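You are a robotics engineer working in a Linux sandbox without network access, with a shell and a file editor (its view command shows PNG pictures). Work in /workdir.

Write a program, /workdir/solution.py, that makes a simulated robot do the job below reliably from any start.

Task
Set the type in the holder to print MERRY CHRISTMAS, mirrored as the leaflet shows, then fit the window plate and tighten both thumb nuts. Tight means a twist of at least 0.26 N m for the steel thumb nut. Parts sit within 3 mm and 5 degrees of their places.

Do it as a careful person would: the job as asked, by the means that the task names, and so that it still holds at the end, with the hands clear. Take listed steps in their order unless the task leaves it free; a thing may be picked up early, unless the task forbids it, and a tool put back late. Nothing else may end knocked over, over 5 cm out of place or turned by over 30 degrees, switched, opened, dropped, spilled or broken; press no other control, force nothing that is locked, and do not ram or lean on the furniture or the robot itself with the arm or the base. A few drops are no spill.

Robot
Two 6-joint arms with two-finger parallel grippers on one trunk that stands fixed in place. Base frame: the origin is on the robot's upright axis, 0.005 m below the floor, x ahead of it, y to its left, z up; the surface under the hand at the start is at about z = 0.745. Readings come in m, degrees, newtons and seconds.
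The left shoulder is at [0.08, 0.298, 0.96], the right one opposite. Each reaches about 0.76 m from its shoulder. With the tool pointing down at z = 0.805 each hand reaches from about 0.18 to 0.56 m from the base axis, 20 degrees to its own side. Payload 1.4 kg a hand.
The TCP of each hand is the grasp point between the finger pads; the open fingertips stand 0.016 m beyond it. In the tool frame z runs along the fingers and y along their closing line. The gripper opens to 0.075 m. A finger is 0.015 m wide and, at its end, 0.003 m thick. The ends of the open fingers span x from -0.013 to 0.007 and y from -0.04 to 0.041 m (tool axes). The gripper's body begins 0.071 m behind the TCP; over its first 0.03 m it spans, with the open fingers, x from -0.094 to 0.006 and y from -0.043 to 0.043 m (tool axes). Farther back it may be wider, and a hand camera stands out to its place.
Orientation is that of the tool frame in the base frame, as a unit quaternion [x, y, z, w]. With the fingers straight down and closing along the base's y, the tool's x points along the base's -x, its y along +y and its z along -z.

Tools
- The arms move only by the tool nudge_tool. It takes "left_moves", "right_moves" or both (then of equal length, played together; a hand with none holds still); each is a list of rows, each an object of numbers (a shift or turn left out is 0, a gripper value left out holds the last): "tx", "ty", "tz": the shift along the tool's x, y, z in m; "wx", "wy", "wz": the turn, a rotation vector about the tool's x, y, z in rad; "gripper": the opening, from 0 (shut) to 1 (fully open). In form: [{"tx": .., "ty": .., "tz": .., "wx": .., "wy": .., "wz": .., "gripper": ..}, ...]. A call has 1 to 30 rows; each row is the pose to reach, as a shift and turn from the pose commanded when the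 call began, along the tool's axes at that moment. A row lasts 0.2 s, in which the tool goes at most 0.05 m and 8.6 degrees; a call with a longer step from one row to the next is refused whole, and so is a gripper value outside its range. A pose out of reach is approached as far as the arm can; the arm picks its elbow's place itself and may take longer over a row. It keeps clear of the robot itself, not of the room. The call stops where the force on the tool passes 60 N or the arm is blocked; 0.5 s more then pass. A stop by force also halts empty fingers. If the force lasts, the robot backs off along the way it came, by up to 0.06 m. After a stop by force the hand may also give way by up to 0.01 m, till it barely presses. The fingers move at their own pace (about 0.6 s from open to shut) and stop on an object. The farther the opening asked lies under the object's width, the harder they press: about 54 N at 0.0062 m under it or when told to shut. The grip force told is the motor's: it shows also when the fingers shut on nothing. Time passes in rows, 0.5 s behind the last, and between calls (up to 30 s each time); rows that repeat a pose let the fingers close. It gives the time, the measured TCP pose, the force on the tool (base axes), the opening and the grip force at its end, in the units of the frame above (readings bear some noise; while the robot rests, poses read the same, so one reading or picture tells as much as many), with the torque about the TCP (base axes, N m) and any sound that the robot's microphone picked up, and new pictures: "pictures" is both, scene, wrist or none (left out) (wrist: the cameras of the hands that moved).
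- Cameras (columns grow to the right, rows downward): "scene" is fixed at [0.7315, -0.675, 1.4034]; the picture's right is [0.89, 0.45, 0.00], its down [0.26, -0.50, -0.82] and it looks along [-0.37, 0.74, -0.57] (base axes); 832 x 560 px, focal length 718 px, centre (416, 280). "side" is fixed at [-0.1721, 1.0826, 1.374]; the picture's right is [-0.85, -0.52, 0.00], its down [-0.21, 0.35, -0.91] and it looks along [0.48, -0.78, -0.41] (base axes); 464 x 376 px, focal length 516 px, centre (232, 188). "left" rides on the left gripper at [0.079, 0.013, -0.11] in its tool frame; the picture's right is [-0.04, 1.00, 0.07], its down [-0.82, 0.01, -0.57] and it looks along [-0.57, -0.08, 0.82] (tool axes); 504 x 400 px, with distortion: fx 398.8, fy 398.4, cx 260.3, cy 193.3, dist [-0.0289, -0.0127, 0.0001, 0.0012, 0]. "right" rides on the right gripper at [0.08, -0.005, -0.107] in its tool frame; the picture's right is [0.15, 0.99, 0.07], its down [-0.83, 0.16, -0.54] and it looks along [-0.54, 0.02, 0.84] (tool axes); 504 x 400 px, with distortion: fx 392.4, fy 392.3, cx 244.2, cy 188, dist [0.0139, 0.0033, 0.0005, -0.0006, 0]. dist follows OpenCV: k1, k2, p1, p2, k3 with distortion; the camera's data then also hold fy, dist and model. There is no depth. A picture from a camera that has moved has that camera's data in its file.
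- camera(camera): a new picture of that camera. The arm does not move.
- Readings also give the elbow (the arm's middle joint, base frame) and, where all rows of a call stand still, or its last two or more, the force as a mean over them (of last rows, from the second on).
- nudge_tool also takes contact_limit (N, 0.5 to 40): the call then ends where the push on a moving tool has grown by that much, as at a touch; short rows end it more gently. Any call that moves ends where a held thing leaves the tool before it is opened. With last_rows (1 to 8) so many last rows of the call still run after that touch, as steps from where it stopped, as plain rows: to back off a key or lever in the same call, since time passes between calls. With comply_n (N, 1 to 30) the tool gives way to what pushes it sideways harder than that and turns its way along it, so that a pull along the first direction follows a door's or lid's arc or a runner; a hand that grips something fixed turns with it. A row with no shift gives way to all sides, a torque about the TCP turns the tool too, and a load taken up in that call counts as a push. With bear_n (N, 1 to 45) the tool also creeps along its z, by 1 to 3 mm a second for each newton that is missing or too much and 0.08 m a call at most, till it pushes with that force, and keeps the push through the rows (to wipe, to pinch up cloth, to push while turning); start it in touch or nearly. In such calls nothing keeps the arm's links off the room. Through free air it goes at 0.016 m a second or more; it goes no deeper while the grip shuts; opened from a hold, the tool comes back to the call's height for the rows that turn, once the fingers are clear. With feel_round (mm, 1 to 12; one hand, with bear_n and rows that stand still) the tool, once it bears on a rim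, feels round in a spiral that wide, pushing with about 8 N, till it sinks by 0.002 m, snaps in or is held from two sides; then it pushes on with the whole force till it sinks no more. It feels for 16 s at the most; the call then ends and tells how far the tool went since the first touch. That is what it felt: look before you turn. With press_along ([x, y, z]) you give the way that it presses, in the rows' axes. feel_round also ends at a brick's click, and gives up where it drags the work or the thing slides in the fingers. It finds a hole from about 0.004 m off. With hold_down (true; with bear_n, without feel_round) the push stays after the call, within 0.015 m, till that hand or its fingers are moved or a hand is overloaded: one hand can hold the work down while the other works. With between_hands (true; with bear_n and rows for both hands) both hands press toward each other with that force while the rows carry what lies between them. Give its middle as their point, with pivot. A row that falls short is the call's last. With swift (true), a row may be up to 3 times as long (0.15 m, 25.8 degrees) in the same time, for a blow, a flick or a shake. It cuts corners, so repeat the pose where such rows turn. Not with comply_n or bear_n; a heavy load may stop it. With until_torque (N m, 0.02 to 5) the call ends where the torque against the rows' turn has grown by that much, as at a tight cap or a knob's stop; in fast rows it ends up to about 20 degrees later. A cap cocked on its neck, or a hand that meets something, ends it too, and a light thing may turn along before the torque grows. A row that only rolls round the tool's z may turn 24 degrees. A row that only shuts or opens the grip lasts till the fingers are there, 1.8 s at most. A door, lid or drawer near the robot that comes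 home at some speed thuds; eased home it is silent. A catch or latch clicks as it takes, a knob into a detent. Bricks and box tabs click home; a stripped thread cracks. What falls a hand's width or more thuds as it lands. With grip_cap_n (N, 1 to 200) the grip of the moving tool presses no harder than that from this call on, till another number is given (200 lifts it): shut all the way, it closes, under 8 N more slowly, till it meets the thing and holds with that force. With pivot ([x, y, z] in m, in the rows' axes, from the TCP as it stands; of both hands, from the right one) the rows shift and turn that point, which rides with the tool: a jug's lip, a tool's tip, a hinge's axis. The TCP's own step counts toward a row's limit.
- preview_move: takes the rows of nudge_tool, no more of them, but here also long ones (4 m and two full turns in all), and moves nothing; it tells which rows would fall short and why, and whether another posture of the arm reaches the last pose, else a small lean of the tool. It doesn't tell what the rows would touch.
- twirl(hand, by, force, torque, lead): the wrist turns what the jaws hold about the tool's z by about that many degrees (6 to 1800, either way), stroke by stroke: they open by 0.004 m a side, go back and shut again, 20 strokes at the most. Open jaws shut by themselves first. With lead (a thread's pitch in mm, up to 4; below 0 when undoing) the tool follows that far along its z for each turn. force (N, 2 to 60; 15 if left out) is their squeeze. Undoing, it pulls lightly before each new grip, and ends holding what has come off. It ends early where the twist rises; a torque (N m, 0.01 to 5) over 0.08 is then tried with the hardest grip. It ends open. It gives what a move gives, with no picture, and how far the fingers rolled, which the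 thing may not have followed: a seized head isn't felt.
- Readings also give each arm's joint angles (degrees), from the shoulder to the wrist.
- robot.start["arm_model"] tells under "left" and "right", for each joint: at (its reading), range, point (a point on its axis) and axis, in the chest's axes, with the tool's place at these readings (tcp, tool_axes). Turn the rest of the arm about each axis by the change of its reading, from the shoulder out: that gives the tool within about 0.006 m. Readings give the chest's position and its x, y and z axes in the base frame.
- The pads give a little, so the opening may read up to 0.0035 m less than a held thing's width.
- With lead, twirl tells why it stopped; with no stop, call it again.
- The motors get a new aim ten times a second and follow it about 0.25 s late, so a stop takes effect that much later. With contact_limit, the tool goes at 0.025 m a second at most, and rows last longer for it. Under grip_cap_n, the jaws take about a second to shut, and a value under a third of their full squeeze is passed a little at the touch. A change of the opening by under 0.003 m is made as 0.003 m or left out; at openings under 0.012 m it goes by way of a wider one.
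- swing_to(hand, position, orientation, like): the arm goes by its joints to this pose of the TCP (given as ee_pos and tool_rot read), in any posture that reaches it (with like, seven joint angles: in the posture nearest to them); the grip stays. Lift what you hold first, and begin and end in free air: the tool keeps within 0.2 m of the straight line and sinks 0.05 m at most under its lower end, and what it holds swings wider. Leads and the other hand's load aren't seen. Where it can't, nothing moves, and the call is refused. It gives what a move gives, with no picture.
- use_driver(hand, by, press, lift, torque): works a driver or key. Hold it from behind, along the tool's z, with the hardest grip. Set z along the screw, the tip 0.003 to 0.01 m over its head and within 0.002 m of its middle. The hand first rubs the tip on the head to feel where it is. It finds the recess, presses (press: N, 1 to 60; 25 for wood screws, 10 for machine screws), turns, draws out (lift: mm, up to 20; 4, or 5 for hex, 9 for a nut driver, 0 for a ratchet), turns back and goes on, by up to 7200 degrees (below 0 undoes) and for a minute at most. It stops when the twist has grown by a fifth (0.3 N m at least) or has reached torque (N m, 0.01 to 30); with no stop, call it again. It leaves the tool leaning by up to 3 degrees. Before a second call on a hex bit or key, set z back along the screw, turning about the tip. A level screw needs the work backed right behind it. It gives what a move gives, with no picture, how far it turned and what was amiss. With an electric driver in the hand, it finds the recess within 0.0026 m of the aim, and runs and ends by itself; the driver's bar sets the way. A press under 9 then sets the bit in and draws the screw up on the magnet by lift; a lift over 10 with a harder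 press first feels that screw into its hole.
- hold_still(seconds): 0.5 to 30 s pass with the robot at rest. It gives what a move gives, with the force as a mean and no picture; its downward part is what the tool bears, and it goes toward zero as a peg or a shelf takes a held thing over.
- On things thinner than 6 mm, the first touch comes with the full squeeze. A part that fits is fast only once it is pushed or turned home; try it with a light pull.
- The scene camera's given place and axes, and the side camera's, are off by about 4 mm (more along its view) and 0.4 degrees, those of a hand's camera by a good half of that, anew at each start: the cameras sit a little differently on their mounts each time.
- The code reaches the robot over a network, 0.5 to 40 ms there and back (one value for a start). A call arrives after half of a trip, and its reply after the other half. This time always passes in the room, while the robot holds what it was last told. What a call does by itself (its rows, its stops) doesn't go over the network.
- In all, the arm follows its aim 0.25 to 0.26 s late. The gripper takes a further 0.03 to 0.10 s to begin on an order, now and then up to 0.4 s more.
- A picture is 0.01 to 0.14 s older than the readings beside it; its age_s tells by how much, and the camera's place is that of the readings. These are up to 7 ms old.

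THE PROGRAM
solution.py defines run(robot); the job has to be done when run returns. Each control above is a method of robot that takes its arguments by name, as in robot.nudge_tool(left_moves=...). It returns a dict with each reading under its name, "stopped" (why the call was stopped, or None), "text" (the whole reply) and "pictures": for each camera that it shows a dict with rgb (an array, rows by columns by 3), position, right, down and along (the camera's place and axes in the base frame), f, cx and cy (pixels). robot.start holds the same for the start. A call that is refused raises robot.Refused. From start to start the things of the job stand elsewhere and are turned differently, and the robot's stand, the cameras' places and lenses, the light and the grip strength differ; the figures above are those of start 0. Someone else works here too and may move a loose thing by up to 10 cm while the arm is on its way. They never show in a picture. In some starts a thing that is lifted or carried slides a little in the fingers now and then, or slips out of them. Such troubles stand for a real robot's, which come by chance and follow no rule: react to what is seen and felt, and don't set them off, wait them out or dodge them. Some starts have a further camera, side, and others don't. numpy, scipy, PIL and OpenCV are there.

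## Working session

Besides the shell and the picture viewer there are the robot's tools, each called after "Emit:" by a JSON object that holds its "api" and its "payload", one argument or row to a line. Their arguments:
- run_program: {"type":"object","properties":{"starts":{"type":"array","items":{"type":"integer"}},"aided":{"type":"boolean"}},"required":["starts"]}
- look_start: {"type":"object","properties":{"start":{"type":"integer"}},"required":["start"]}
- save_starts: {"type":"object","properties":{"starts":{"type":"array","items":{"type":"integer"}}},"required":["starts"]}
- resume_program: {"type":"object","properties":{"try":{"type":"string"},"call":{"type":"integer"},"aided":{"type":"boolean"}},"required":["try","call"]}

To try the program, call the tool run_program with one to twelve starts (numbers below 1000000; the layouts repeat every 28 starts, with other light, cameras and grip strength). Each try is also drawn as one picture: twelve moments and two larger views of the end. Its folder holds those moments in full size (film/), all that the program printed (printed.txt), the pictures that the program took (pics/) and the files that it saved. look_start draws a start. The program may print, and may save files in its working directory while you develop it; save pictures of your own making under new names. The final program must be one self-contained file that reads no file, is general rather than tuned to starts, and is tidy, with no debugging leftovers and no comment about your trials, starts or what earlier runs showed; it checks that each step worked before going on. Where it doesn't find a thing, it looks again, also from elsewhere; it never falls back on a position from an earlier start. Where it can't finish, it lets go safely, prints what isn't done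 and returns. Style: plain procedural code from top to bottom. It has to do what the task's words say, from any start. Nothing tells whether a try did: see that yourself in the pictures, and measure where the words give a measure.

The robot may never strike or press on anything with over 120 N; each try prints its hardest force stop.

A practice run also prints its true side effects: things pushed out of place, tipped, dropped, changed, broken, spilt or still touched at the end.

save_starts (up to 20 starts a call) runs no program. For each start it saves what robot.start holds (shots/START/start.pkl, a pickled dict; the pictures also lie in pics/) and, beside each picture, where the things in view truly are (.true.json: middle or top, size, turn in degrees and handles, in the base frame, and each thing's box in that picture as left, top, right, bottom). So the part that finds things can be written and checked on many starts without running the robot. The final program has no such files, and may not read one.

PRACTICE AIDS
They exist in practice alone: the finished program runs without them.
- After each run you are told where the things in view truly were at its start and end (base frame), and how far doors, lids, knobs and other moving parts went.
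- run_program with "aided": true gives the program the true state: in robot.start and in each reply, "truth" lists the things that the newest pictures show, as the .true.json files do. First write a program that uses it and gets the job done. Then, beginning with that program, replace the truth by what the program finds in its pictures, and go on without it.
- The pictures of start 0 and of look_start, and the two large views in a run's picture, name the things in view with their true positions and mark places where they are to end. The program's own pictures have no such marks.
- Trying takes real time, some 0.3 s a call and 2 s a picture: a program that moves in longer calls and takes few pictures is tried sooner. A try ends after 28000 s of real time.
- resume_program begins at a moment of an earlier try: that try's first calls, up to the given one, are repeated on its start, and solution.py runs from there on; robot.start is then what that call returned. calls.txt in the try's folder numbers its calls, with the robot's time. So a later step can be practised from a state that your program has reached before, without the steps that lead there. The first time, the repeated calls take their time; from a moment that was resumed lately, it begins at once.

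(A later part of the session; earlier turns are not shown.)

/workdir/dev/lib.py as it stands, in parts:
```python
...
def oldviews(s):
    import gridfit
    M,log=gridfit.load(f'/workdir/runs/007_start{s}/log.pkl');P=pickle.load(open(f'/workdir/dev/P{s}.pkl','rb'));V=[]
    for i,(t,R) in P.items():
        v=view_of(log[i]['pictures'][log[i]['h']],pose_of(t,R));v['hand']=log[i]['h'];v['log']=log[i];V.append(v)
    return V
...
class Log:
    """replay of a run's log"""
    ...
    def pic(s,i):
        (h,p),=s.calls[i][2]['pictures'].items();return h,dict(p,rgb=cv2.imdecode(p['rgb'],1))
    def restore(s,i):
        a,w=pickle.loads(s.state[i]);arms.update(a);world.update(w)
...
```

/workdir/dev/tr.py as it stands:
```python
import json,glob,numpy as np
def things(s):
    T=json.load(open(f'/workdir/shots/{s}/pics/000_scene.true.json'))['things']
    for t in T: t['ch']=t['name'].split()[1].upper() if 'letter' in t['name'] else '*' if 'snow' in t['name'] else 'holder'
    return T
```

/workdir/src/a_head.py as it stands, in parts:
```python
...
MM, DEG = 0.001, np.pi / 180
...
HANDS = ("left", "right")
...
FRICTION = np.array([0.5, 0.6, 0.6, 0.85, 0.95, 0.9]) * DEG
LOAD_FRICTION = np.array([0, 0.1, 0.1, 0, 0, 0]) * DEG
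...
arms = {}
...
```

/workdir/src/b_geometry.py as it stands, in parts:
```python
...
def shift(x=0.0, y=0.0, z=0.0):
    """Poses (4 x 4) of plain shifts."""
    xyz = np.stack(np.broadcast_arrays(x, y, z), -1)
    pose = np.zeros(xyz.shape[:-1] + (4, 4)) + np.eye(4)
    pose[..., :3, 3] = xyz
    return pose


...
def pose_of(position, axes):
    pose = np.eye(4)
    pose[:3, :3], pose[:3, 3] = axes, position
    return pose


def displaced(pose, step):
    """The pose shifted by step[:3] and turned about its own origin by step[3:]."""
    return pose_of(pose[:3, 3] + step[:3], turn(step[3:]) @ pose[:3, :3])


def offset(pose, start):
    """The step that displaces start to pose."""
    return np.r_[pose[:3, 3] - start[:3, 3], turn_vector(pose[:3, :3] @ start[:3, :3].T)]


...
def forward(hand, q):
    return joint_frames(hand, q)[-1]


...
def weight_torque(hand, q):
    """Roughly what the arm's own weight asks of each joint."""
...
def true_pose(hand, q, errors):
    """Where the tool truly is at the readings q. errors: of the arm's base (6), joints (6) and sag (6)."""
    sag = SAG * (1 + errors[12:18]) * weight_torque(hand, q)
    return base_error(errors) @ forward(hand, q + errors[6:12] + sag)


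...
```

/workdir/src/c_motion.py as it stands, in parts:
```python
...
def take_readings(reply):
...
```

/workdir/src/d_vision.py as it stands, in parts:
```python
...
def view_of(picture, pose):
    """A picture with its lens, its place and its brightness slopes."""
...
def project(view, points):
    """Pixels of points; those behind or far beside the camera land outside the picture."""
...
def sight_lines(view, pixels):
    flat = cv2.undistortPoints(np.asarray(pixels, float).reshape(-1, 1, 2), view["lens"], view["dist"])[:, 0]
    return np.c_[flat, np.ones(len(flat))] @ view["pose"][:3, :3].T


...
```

View /workdir/v/a.png

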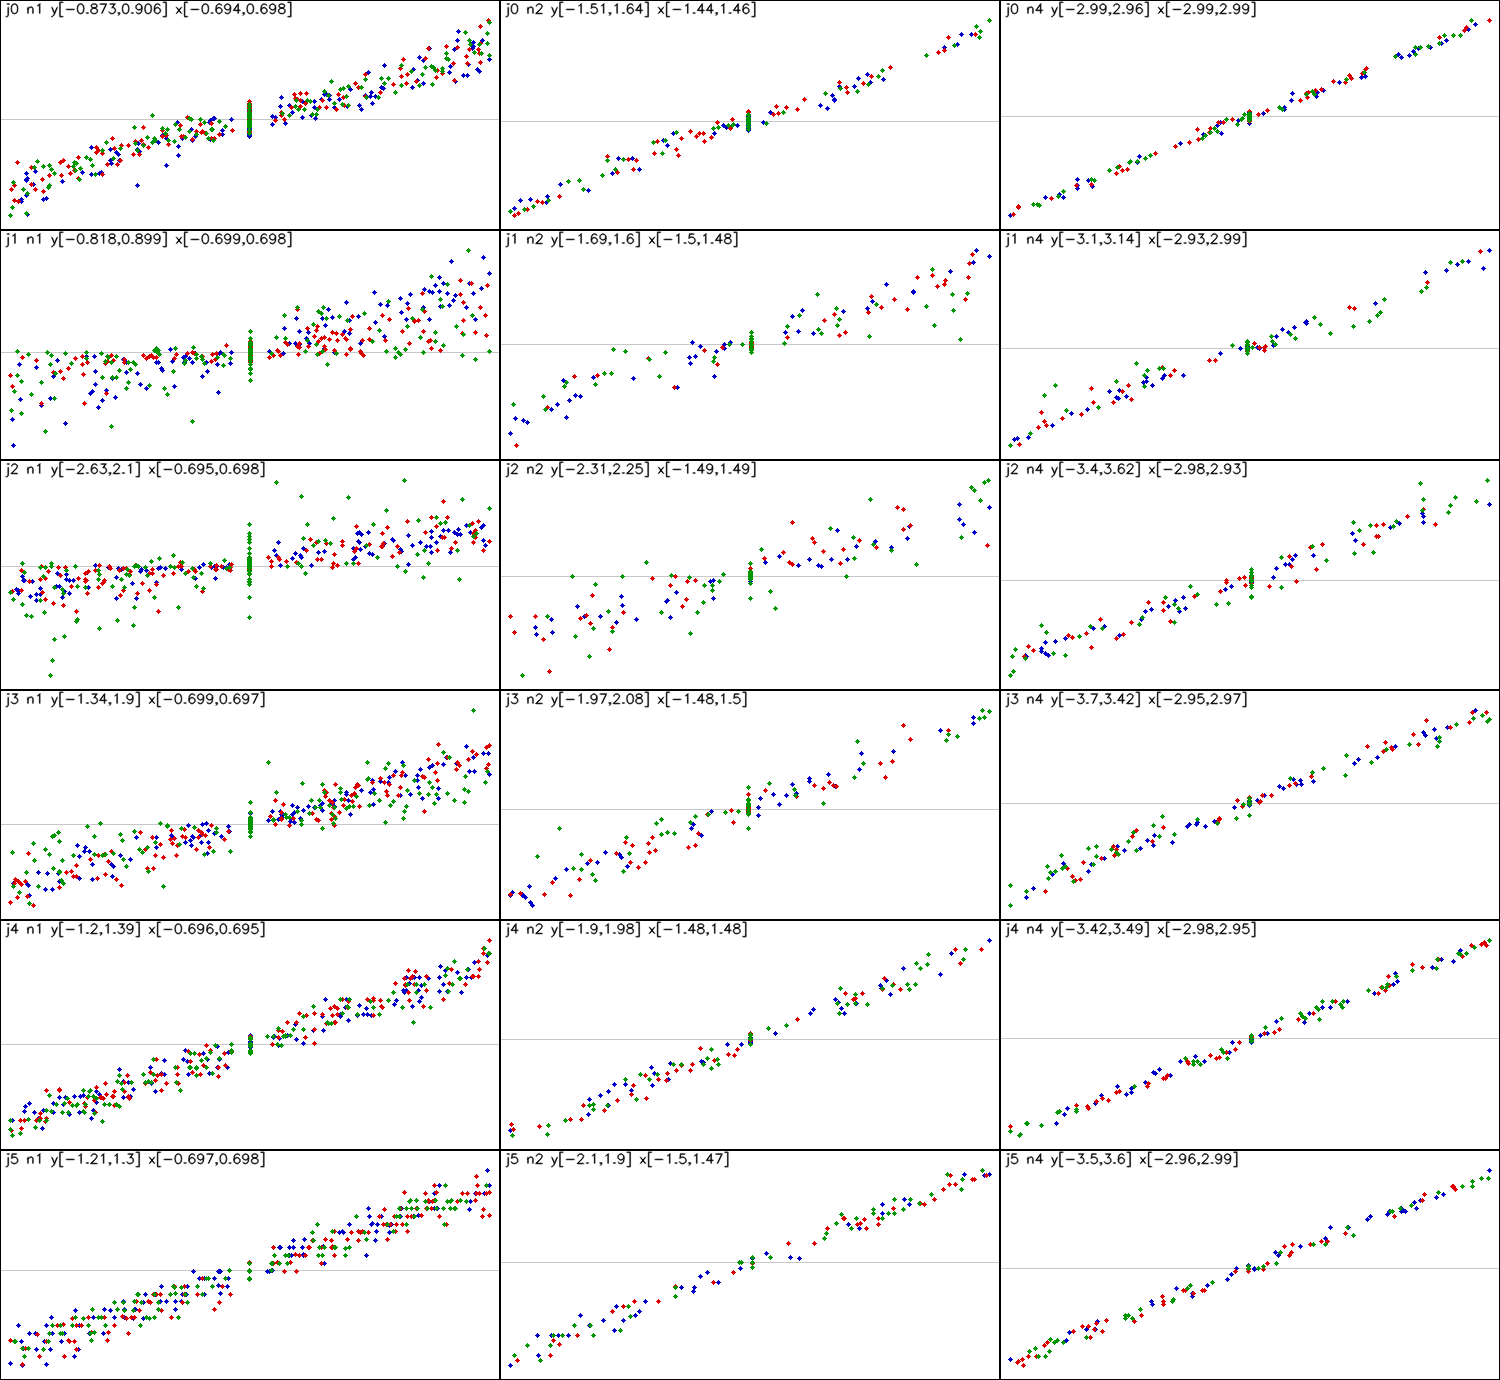

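```bash
cd /workdir && cat > dev/f2.py <<'E'
from lib import *
D={}
for s in(7,21,18):
    L=Log(f'008_start{s}');S=[v for k,v in L.state.items() if isinstance(k,str)]
    for i,(h,n,q,d,q2) in enumerate(S): D.setdefault((s,h,(i//45)%3),[]).append((n,q,d/DEG,(q2-q)/DEG))
for p in range(3):
  for k,R in D.items():
    if k[2]!=p: continue
    n,q,d,m=map(np.array,zip(*R));o=''
    for j in range(6):
        t=np.tanh(d[:,j]/n/.04)
        A=np.c_[d[:,j]/n,np.maximum(t,0),np.minimum(t,0)];y=m[:,j]-d[:,j]
        c=np.linalg.lstsq(A,y,rcond=None)[0];o+='| %4.1f %5.2f %5.2f s%.2f '%(*c,(y-A@c)[d[:,j]!=0].std())
    print(k[0],k[1][0],o)
  print(q[0]/DEG,weight_torque('left',q[0]),(FRICTION+LOAD_FRICTION*abs(weight_torque('left',q[0])))/DEG)
R=D[7,'left',1]
for n,q,d,m in R[:30]: print(n,d[1:4],m[1:4])
E
cd dev && python f2.py
```

```text
7 l |  0.0 -0.09 -0.10 s0.08 |  0.0 -0.06 -0.16 s0.14 |  0.1  0.11 -0.00 s0.22 |  0.4 -0.01 -0.12 s0.10 |  0.5 -0.12 -0.12 s0.05 |  0.5 -0.04  0.00 s0.10 
7 r | -0.1 -0.10 -0.06 s0.08 |  0.0 -0.03 -0.14 s0.11 | -0.2  0.10 -0.03 s0.15 |  0.6  0.03 -0.06 s0.10 |  0.6 -0.08 -0.12 s0.08 |  0.5  0.01 -0.01 s0.10 
21 l |  0.1 -0.08 -0.02 s0.08 | -0.6  0.20 -0.05 s0.11 | -0.1  0.15 -0.06 s0.16 |  0.7  0.01  0.05 s0.13 |  0.5  0.08  0.11 s0.08 |  0.6  0.15  0.11 s0.09 
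21 r |  0.1 -0.09  0.01 s0.10 | -0.1 -0.01 -0.05 s0.13 | -0.2  0.27 -0.03 s0.18 |  0.5 -0.05 -0.09 s0.13 |  0.6  0.11  0.08 s0.08 |  0.4  0.03 -0.13 s0.08 
18 l |  0.1 -0.05 -0.06 s0.11 | -0.1  0.06 -0.05 s0.16 | -0.4  0.29  0.08 s0.21 |  0.3  0.08 -0.01 s0.17 |  0.7  0.01  0.10 s0.07 |  0.6 -0.07 -0.08 s0.13 
18 r |  0.1 -0.14 -0.03 s0.11 | -0.2  0.06  0.03 s0.15 |  0.1  0.12 -0.11 s0.22 |  0.7  0.06  0.03 s0.10 |  0.5 -0.05 -0.09 s0.07 |  0.6  0.09  0.05 s0.11 
[ 20.17  18.9   13.29 -32.21   0.68  -0.2 ] [ 0.    7.33  4.73  0.18 -0.01 -0.  ] [0.5  1.33 1.07 0.85 0.95 0.9 ]
7 l |  0.1 -0.10 -0.14 s0.05 | -0.6  0.05 -0.03 s0.13 | -0.1  0.13  0.14 s0.30 |  0.5  0.02 -0.15 s0.18 |  0.5 -0.01 -0.13 s0.09 |  0.6 -0.09 -0.08 s0.09 
7 r |  0.1 -0.08 -0.12 s0.09 | -0.1 -0.17 -0.03 s0.17 | -0.1  0.05 -0.25 s0.18 |  0.7 -0.04 -0.07 s0.19 |  0.5 -0.08  0.06 s0.07 |  0.4 -0.01  0.04 s0.10 
21 l |  0.1 -0.04 -0.03 s0.08 | -0.3 -0.03 -0.19 s0.16 |  0.4  0.04 -0.10 s0.33 |  0.5  0.18  0.06 s0.20 |  0.7  0.06 -0.02 s0.07 |  0.5  0.16  0.19 s0.10 
21 r | -0.0 -0.03  0.01 s0.07 | -0.3 -0.12 -0.07 s0.13 | -0.1  0.43 -0.13 s0.24 |  0.7 -0.14 -0.01 s0.19 |  0.5  0.14  0.17 s0.07 |  0.5 -0.01 -0.09 s0.07 
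18 l | -0.0 -0.03 -0.13 s0.10 |  0.1 -0.07 -0.27 s0.18 |  0.3  0.06 -0.21 s0.29 |  0.9 -0.13 -0.05 s0.17 |  0.7  0.11  0.08 s0.10 |  0.5 -0.13  0.00 s0.12 
18 r | -0.0  0.00 -0.02 s0.09 | -0.1 -0.09 -0.09 s0.17 | -0.5  0.42  0.15 s0.33 |  0.7  0.06  0.07 s0.16 |  0.5 -0.03  0.07 s0.09 |  0.6  0.06  0.16 s0.08 
[ 19.99  42.8  -24.8  -25.19  13.1   60.  ] [ 0.   10.6   5.17  0.38 -0.13  0.  ] [0.5  1.66 1.12 0.85 0.95 0.9 ]
7 l |  0.1 -0.09 -0.14 s0.09 | -0.1 -0.11 -0.24 s0.25 |  0.5  0.11  0.13 s0.54 |  0.2  0.14 -0.19 s0.28 |  0.3 -0.02  0.00 s0.11 |  0.4 -0.01 -0.02 s0.09 
7 r |  0.2 -0.11 -0.17 s0.08 | -0.8 -0.04  0.12 s0.16 | -0.7  0.48 -0.04 s0.35 |  0.6 -0.14 -0.04 s0.25 |  0.5 -0.06 -0.01 s0.09 |  0.7 -0.13 -0.10 s0.08 
21 l |  0.1 -0.08 -0.03 s0.08 | -0.6  0.04 -0.11 s0.20 |  0.7 -0.28  0.20 s0.52 |  0.5  0.04 -0.17 s0.26 |  0.6  0.07  0.11 s0.10 |  0.6  0.14  0.18 s0.10 
21 r |  0.1 -0.04 -0.05 s0.06 | -0.6  0.01 -0.00 s0.18 |  0.2  0.47 -0.14 s0.33 |  0.2 -0.03 -0.01 s0.25 |  0.5  0.15  0.07 s0.08 |  0.4 -0.01 -0.04 s0.07 
18 l |  0.0 -0.05 -0.12 s0.10 | -0.6  0.17  0.07 s0.23 | -0.5  0.52  0.13 s0.62 | -0.1  0.17  0.07 s0.31 |  0.5  0.07  0.19 s0.10 |  0.6 -0.04 -0.11 s0.08 
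18 r |  0.2 -0.12 -0.07 s0.08 | -1.3  0.30  0.15 s0.28 | -0.1  0.17  0.01 s0.64 | -0.4  0.46  0.20 s0.28 |  0.6 -0.02 -0.06 s0.10 |  0.6  0.02  0.12 s0.09 
[ 19.77  58.99 -46.91 -52.51  -0.11  -0.8 ] [ 0.   12.85  6.    1.2   0.   -0.  ] [0.5  1.89 1.2  0.85 0.95 0.9 ]
1 [ 0.5   0.65 -0.43] [ 0.18  0.79 -0.5 ]
1 [0.   0.43 0.29] [-0.02  0.48  0.49]
1 [-0.55 -0.44  0.22] [-0.17 -0.51  0.47]
2 [ 0.51  0.56 -0.25] [ 0.5   0.31 -0.09]
4 [ 0.15 -1.   -1.05] [ 0.01 -1.46 -0.87]
1 [ 0.    0.24 -0.  ] [-0.03  0.06 -0.02]
1 [0.   0.66 0.09] [0.02 0.71 0.2 ]
1 [-0.57 -0.42 -0.15] [-0.18 -0.33 -0.09]
2 [-0.21  0.26 -0.37] [-0.34  1.26 -0.78]
4 [-1.9  -1.08  0.  ] [-1.73 -1.08  0.03]
1 [ 0.17 -0.47  0.  ] [ 0.21 -0.65 -0.05]
1 [ 0.3  -0.14  0.  ] [ 0.32 -0.59 -0.  ]
1 [0.33 0.65 0.61] [0.1  0.88 0.98]
2 [ 1.15  0.   -0.1 ] [ 0.99 -0.02 -0.01]
4 [-0.    2.26  0.  ] [-0.01  2.    0.01]
1 [ 0.52 -0.2  -0.67] [ 0.09 -0.   -1.  ]
1 [-0.28 -0.    0.  ] [-0.05 -0.06  0.01]
1 [ 0.   -0.    0.55] [-0.    0.02  0.73]
2 [ 0.89 -0.99 -0.59] [ 0.76 -1.1  -0.58]
4 [0.   0.46 2.93] [0.01 0.85 3.34]
1 [-0.17 -0.05 -0.19] [-0.01 -0.09 -0.08]
1 [-0.31 -0.11 -0.51] [-0.03 -0.   -0.68]
1 [-0.49 -0.31 -0.67] [-0.04 -0.4  -0.94]
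2 [-0.95 -0.    0.55] [-0.52  0.19  0.49]
4 [-0.4  -0.71 -0.  ] [-0.41 -0.57  0.04]
1 [-0.    0.39 -0.23] [ 0.02  0.57 -0.25]
1 [-0.   -0.06 -0.  ] [ 0.04 -0.07  0.01]
1 [ 0.14 -0.22  0.06] [-0.02 -0.18  0.14]
2 [-0.   -0.   -0.61] [-0.01 -0.01 -0.7 ]
4 [ 0.   -1.58 -0.  ] [-0.01 -1.93 -0.02]
```

```bash
cd /workdir && cat > dev/f3.py <<'E'
from lib import *
P=[]
for s in(7,21,18):
  L=Log(f'008_start{s}');L.restore(9)
  for h,i0 in(('left',91),('right',275)):
    I=[i for i in range(i0,i0+91) if L.calls[i][0]=='camera'];Q=[];V=[]
    for i in I:
        take_readings(L.calls[i-1][2]);Q.append(arms[h]['q']);V.append(view_of(L.pic(i)[1],forward(h,Q[-1])@arms[h]['camera']))
    Q=np.array(Q);G=[v['soft'].mean(2).astype(np.uint8) for v in V]
    m=np.zeros_like(G[0]);m[30:140,40:-40]=255;m[140:300,225:275]=0
    p0=cv2.goodFeaturesToTrack(G[0],120,.003,8,mask=m);T=[];ok=np.ones(len(p0),bool)
    d=sight_lines(V[0],p0);e=V[0]['pose'][:3,3];X=e+d*((.755-e[2])/d[:,2])[:,None]
    for g,v in zip(G,V):
        p1,st,er=cv2.calcOpticalFlowPyrLK(G[0],g,p0,project(v,X).astype(np.float32)[:,None],winSize=(15,15),maxLevel=0,flags=cv2.OPTFLOW_USE_INITIAL_FLOW);T.append(p1[:,0]);ok&=(st[:,0]>0)&(norm(p1[:,0]-project(v,X),axis=1)<6)
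    T=np.array(T)[:,ok];N=T.shape[1]
    def res(x,mode):
        b=np.abs(x[:6])*DEG;E=np.zeros(18);E[9:12]=x[6:9]*DEG;l=Q[0].copy();sg=np.zeros(6);C=[]
        for k,q in enumerate(Q):
            if mode=='play': l=np.clip(l,q-b,q+b)
            elif mode=='sign':
                if k: sg=np.where(abs(q-Q[k-1])>.08*DEG,np.sign(q-Q[k-1]),sg)
                l=q-b*sg
            else: l=q
            C.append(l)
        C=true_pose(h,np.array(C),E)@arms[h]['camera'];XX=[]
        for k in range(6,len(Q)):
            v=dict(V[k],pose=C[k]);d=sight_lines(v,T[k]);e=C[k][:3,3];XX.append((e+d*((.755+x[9]*.01-e[2])/d[:,2])[:,None])[:,:2])
        XX=np.array(XX);R=np.median(XX-XX.mean(0),axis=1)*1000
        return np.r_[R.ravel(),x[6:]*.1,x[:6]*2]
    for mode in('none','play','sign'):
        r=least_squares(res,np.r_[[.1]*6,0,0,0,0],args=(mode,),diff_step=None);print(s,h,N,mode,r.x,r.fun[:78].reshape(-1,2).std(0))
E
cd dev && python f3.py
```

```text
Traceback (most recent call last):
  File "/workdir/dev/f3.py", line 14, in <module>
    p1,st,er=cv2.calcOpticalFlowPyrLK(G[0],g,p0,project(v,X).astype(np.float32)[:,None],winSize=(15,15),maxLevel=0,flags=cv2.OPTFLOW_USE_INITIAL_FLOW);T.append(p1[:,0]);ok&=(st[:,0]>0)&(norm(p1[:,0]-project(v,X),axis=1)<6)
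             ~~~~~~~~~~~~~~~~~~~~~~~~^^^^^^^^^^^^^^^^^^^^^^^^^^^^^^^^^^^^^^^^^^^^^^^^^^^^^^^^^^^^^^^^^^^^^^^^^^^^^^^^^^^^^^^^^^^^^^^^^^^^^^^^^^^^^^^^^
cv2.error: OpenCV(4.12.0) :-1: error: (-5:Bad argument) in function 'calcOpticalFlowPyrLK'
> Overload resolution failed:
>  - Layout of the output array nextPts is incompatible with cv::Mat
>  - Expected Ptr<cv::UMat> for argument 'nextPts'
```

```bash
cd /workdir/dev && sed -i 's/project(v,X).astype(np.float32)\[:,None\]/np.ascontiguousarray(project(v,X).astype(np.float32)[:,None])/' f3.py && time python f3.py
```

```text
Traceback (most recent call last):
  File "/workdir/dev/f3.py", line 14, in <module>
    p1,st,er=cv2.calcOpticalFlowPyrLK(G[0],g,p0,np.ascontiguousarray(project(v,X).astype(np.float32)[:,None]),winSize=(15,15),maxLevel=0,flags=cv2.OPTFLOW_USE_INITIAL_FLOW);T.append(p1[:,0]);ok&=(st[:,0]>0)&(norm(p1[:,0]-project(v,X),axis=1)<6)
             ~~~~~~~~~~~~~~~~~~~~~~~~^^^^^^^^^^^^^^^^^^^^^^^^^^^^^^^^^^^^^^^^^^^^^^^^^^^^^^^^^^^^^^^^^^^^^^^^^^^^^^^^^^^^^^^^^^^^^^^^^^^^^^^^^^^^^^^^^^^^^^^^^^^^^^^^^^^^^^^
cv2.error: OpenCV(4.12.0) :-1: error: (-5:Bad argument) in function 'calcOpticalFlowPyrLK'
> Overload resolution failed:
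>  - Layout of the output array nextPts is incompatible with cv::Mat
>  - Expected Ptr<cv::UMat> for argument 'nextPts'


real	0m1.271s
user	0m1.051s
sys	0m0.220s
```

```bash
cd /workdir/dev && sed -i 's/np.ascontiguousarray(project(v,X).astype(np.float32)\[:,None\])/project(v,X).astype(np.float32).reshape(-1,1,2).copy()/' f3.py && time python f3.py
```

```text
7 left 33 none [ 0.    0.    0.    0.    0.    0.    3.76 -0.72  1.95 -0.63] [0.44 0.85]
7 left 33 play [ 0.13  0.02  0.01  0.    0.    0.17  2.07 -0.35  2.28 -1.16] [0.34 0.27]
7 left 33 sign [ 0.09 -0.01 -0.01  0.   -0.   -0.13  2.52 -0.62  2.08 -1.15] [0.35 0.55]
7 right 30 none [ 0.    0.    0.    0.    0.    0.   -1.99 -1.13 -2.32 -1.84] [0.46 0.62]
7 right 30 play [ 0.11  0.03  0.03  0.02 -0.   -0.01 -0.6   0.3  -0.77 -0.55] [0.5  0.44]
7 right 30 sign [ 0.07  0.01  0.03  0.01  0.   -0.   -0.    0.29 -0.6  -0.22] [0.53 0.53]
21 left 29 none [ 0.    0.    0.    0.    0.    0.    3.67 -0.92  0.75 -0.75] [0.45 0.69]
21 left 29 play [ 0.06  0.02  0.    0.    0.    0.01  2.81 -0.91  0.84 -1.15] [0.42 0.51]
21 left 29 sign [ 0.05  0.01  0.01 -0.    0.   -0.02  2.05 -1.01  0.91 -1.4 ] [0.46 0.57]
21 right 36 none [ 0.    0.    0.    0.    0.    0.    0.43 -0.88  0.6  -0.3 ] [0.29 0.55]
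21 right 36 play [ 0.05  0.02 -0.    0.01  0.    0.01 -0.71 -0.91  0.59 -0.49] [0.28 0.44]
21 right 36 sign [ 0.03  0.02  0.    0.    0.   -0.02 -0.45 -0.29  0.66 -0.36] [0.29 0.46]
18 left 24 none [ 0.    0.    0.    0.    0.    0.   -1.63  0.32  0.72 -1.34] [0.5  0.81]
18 left 24 play [ 0.11  0.02 -0.   -0.    0.    0.17 -2.96  1.14  1.16 -1.34] [0.31 0.5 ]
18 left 24 sign [ 0.08  0.01 -0.    0.    0.    0.18 -2.62  0.93  1.14 -1.25] [0.34 0.55]
18 right 41 none [ 0.    0.    0.    0.    0.    0.   -0.33 -0.32 -1.95 -0.49] [0.37 0.68]
18 right 41 play [ 0.09  0.01 -0.   -0.    0.    0.03 -0.41 -0.52 -2.17 -0.56] [0.29 0.35]
18 right 41 sign [ 0.07  0.02  0.    0.    0.    0.05  0.19  0.27 -1.49 -0.34] [0.3  0.39]
real	0m12.994s
user	0m12.664s
sys	0m0.407s
```

```bash
cd /workdir/dev && cat > f4.py <<'E'
from lib import *
import gridfit
X=[]
for s in(0,2,7,21,24,18):
    V=oldviews(s)
    if s==0: print(V[0]['log'].keys())
    for h in HANDS:
        W=[v for v in V if v['hand']==h];Q=[]
        for g in HANDS: arms[g]={}
        for v in W:
            l=v['log'];take_readings(l);Q.append(arms[h]['links'])
            p=l['pictures'][h];M=inv(pose_of(l[h+'_ee_pos'],Rotation.from_quat(l[h+'_tool_rot']).as_matrix()))@pose_of(p['position'],Rotation.from_matrix(np.c_[p['right'],p['down'],p['along']]).as_matrix())
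        Q=np.array(Q);C=np.array([v['pose'] for v in W])
        sg=np.r_[[.01]*3,[1*DEG]*3,[.6*DEG]*3,[4*DEG]*3,[.4]*6,[.003]*3,[.3*DEG]*3]
        def res(x):
            x=x*sg;P=true_pose(h,Q,x[:18])@displaced(M,x[18:]);A=shift(0,0,.25)
            return np.r_[np.ravel([offset(p@A,c@A)/np.r_[[.0006]*3,[.1*DEG]*3] for p,c in zip(P,C)]),x/sg]
        r=least_squares(res,np.zeros(24),loss='soft_l1',f_scale=2);x=r.x*sg
        with np.printoptions(precision=1,formatter={'float':'{:4.1f}'.format}): print(s,h[0],len(W),x[:3]*1000,x[3:6]/DEG,x[6:12]/DEG,x[13:17],x[18:21]*1000,x[21:]/DEG,'%.2f'%np.median(abs(r.fun)))
E
time python f4.py
```

```text
dict_keys(['h', 'tag', 'qc', 'stopped', 'clock', 'left_ee_pos', 'left_tool_rot', 'left_wrist_force', 'left_mean force', 'left_ft_torque', 'left_gripper_width', 'left_finger_force', 'left_joint angles', 'left_elbow', 'right_ee_pos', 'right_tool_rot', 'right_wrist_force', 'right_mean force', 'right_ft_torque', 'right_gripper_width', 'right_finger_force', 'right_joint angles', 'right_elbow', "left joints allow a turn about the tool's z of", 'chest position', 'chest axes', 'pictures'])
0 l 27 [-5.6 -2.5 14.0] [-0.2 -1.6  0.5] [ 0.0  0.8  0.3 -2.5  0.9 -1.0] [-0.1 -0.0  0.1  0.4] [ 2.8  1.0  1.4] [-0.0  0.0 -0.0] 0.46
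0 r 20 [12.8  4.5  0.4] [ 0.2 -0.5  1.0] [ 0.2  0.0 -1.0  4.9 -1.9  2.5] [ 0.2  0.1  1.0 -0.3] [ 1.7 -0.3 -0.0] [ 0.1 -0.0 -0.0] 0.70
2 l 24 [-0.0  2.1  2.6] [ 0.0 -0.5 -1.2] [-0.3  0.4 -0.3  0.1 -0.2  2.0] [-0.5 -0.0  0.1 -0.1] [ 3.0 -0.9  0.2] [ 0.3 -0.2  0.0] 0.46
2 r 18 [-14.2 -10.7  4.8] [-0.7 -0.5 -1.6] [-0.6 -0.2  0.9 -5.4  2.6 -5.5] [ 0.7 -0.1 -0.3  0.1] [ 1.8  2.1 -2.0] [-0.3 -0.1 -0.0] 0.73
7 l 23 [14.0  4.5  1.4] [-0.0 -0.7 -0.1] [ 0.3  0.1  0.0  2.7 -1.1  1.5] [-0.3  0.0  0.2  0.1] [ 0.8 -0.8  0.5] [ 0.1 -0.4  0.0] 0.53
7 r 23 [-1.2 -1.3  5.5] [-0.1 -1.1 -0.4] [-0.1  0.1  0.0 -1.4  1.1 -1.3] [ 0.2 -0.1 -0.1 -0.0] [-0.8  1.7  3.5] [ 0.0  0.1 -0.0] 0.40
21 l 27 [13.4  5.3  0.5] [ 0.1 -0.7 -0.4] [ 0.2  0.1 -0.2  2.9 -1.8  0.7] [-0.1  0.0  0.1  0.2] [ 3.0  0.7  0.7] [ 0.2 -0.1 -0.0] 0.44
21 r 20 [ 1.6  4.2  5.6] [ 0.1 -0.9 -0.3] [-0.0  0.1  0.2 -0.6 -1.5  0.0] [ 0.1 -0.0 -0.1 -0.2] [ 1.0  2.6 -0.7] [ 0.1 -0.2 -0.1] 0.43
24 l 21 [ 1.8  0.3 -4.7] [ 0.1 -0.9  0.3] [ 0.1 -0.3  0.8  2.9 -0.8 -3.4] [-0.0 -0.1  0.3 -0.0] [ 3.8  6.5 -11.2] [-0.1 -0.2 -0.1] 0.77
24 r 22 [-13.6 -0.4  6.3] [-0.0 -0.5  0.2] [ 0.3 -0.2  0.2 -4.2 -0.4 -0.0] [ 0.1 -0.0 -0.1  0.2] [ 0.7  2.4 -2.2] [-0.1  0.1 -0.0] 0.53
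18 l 25 [-14.0  2.4  7.0] [-0.1 -0.3 -0.8] [-0.4 -0.1 -0.1 -3.4  1.2  1.6] [ 0.1 -0.0 -0.0 -0.2] [ 2.0 -1.1 -0.2] [-0.1  0.1  0.0] 0.39
18 r 17 [ 1.4 -0.3  6.1] [-0.0 -0.9 -0.6] [-0.3  0.1 -0.1 -0.3  0.1 -2.2] [ 0.1 -0.0 -0.0  0.1] [ 2.7  1.9 -1.3] [ 0.2  0.1 -0.0] 0.40
real	0m10.067s
user	0m9.077s
sys	0m0.884s
```

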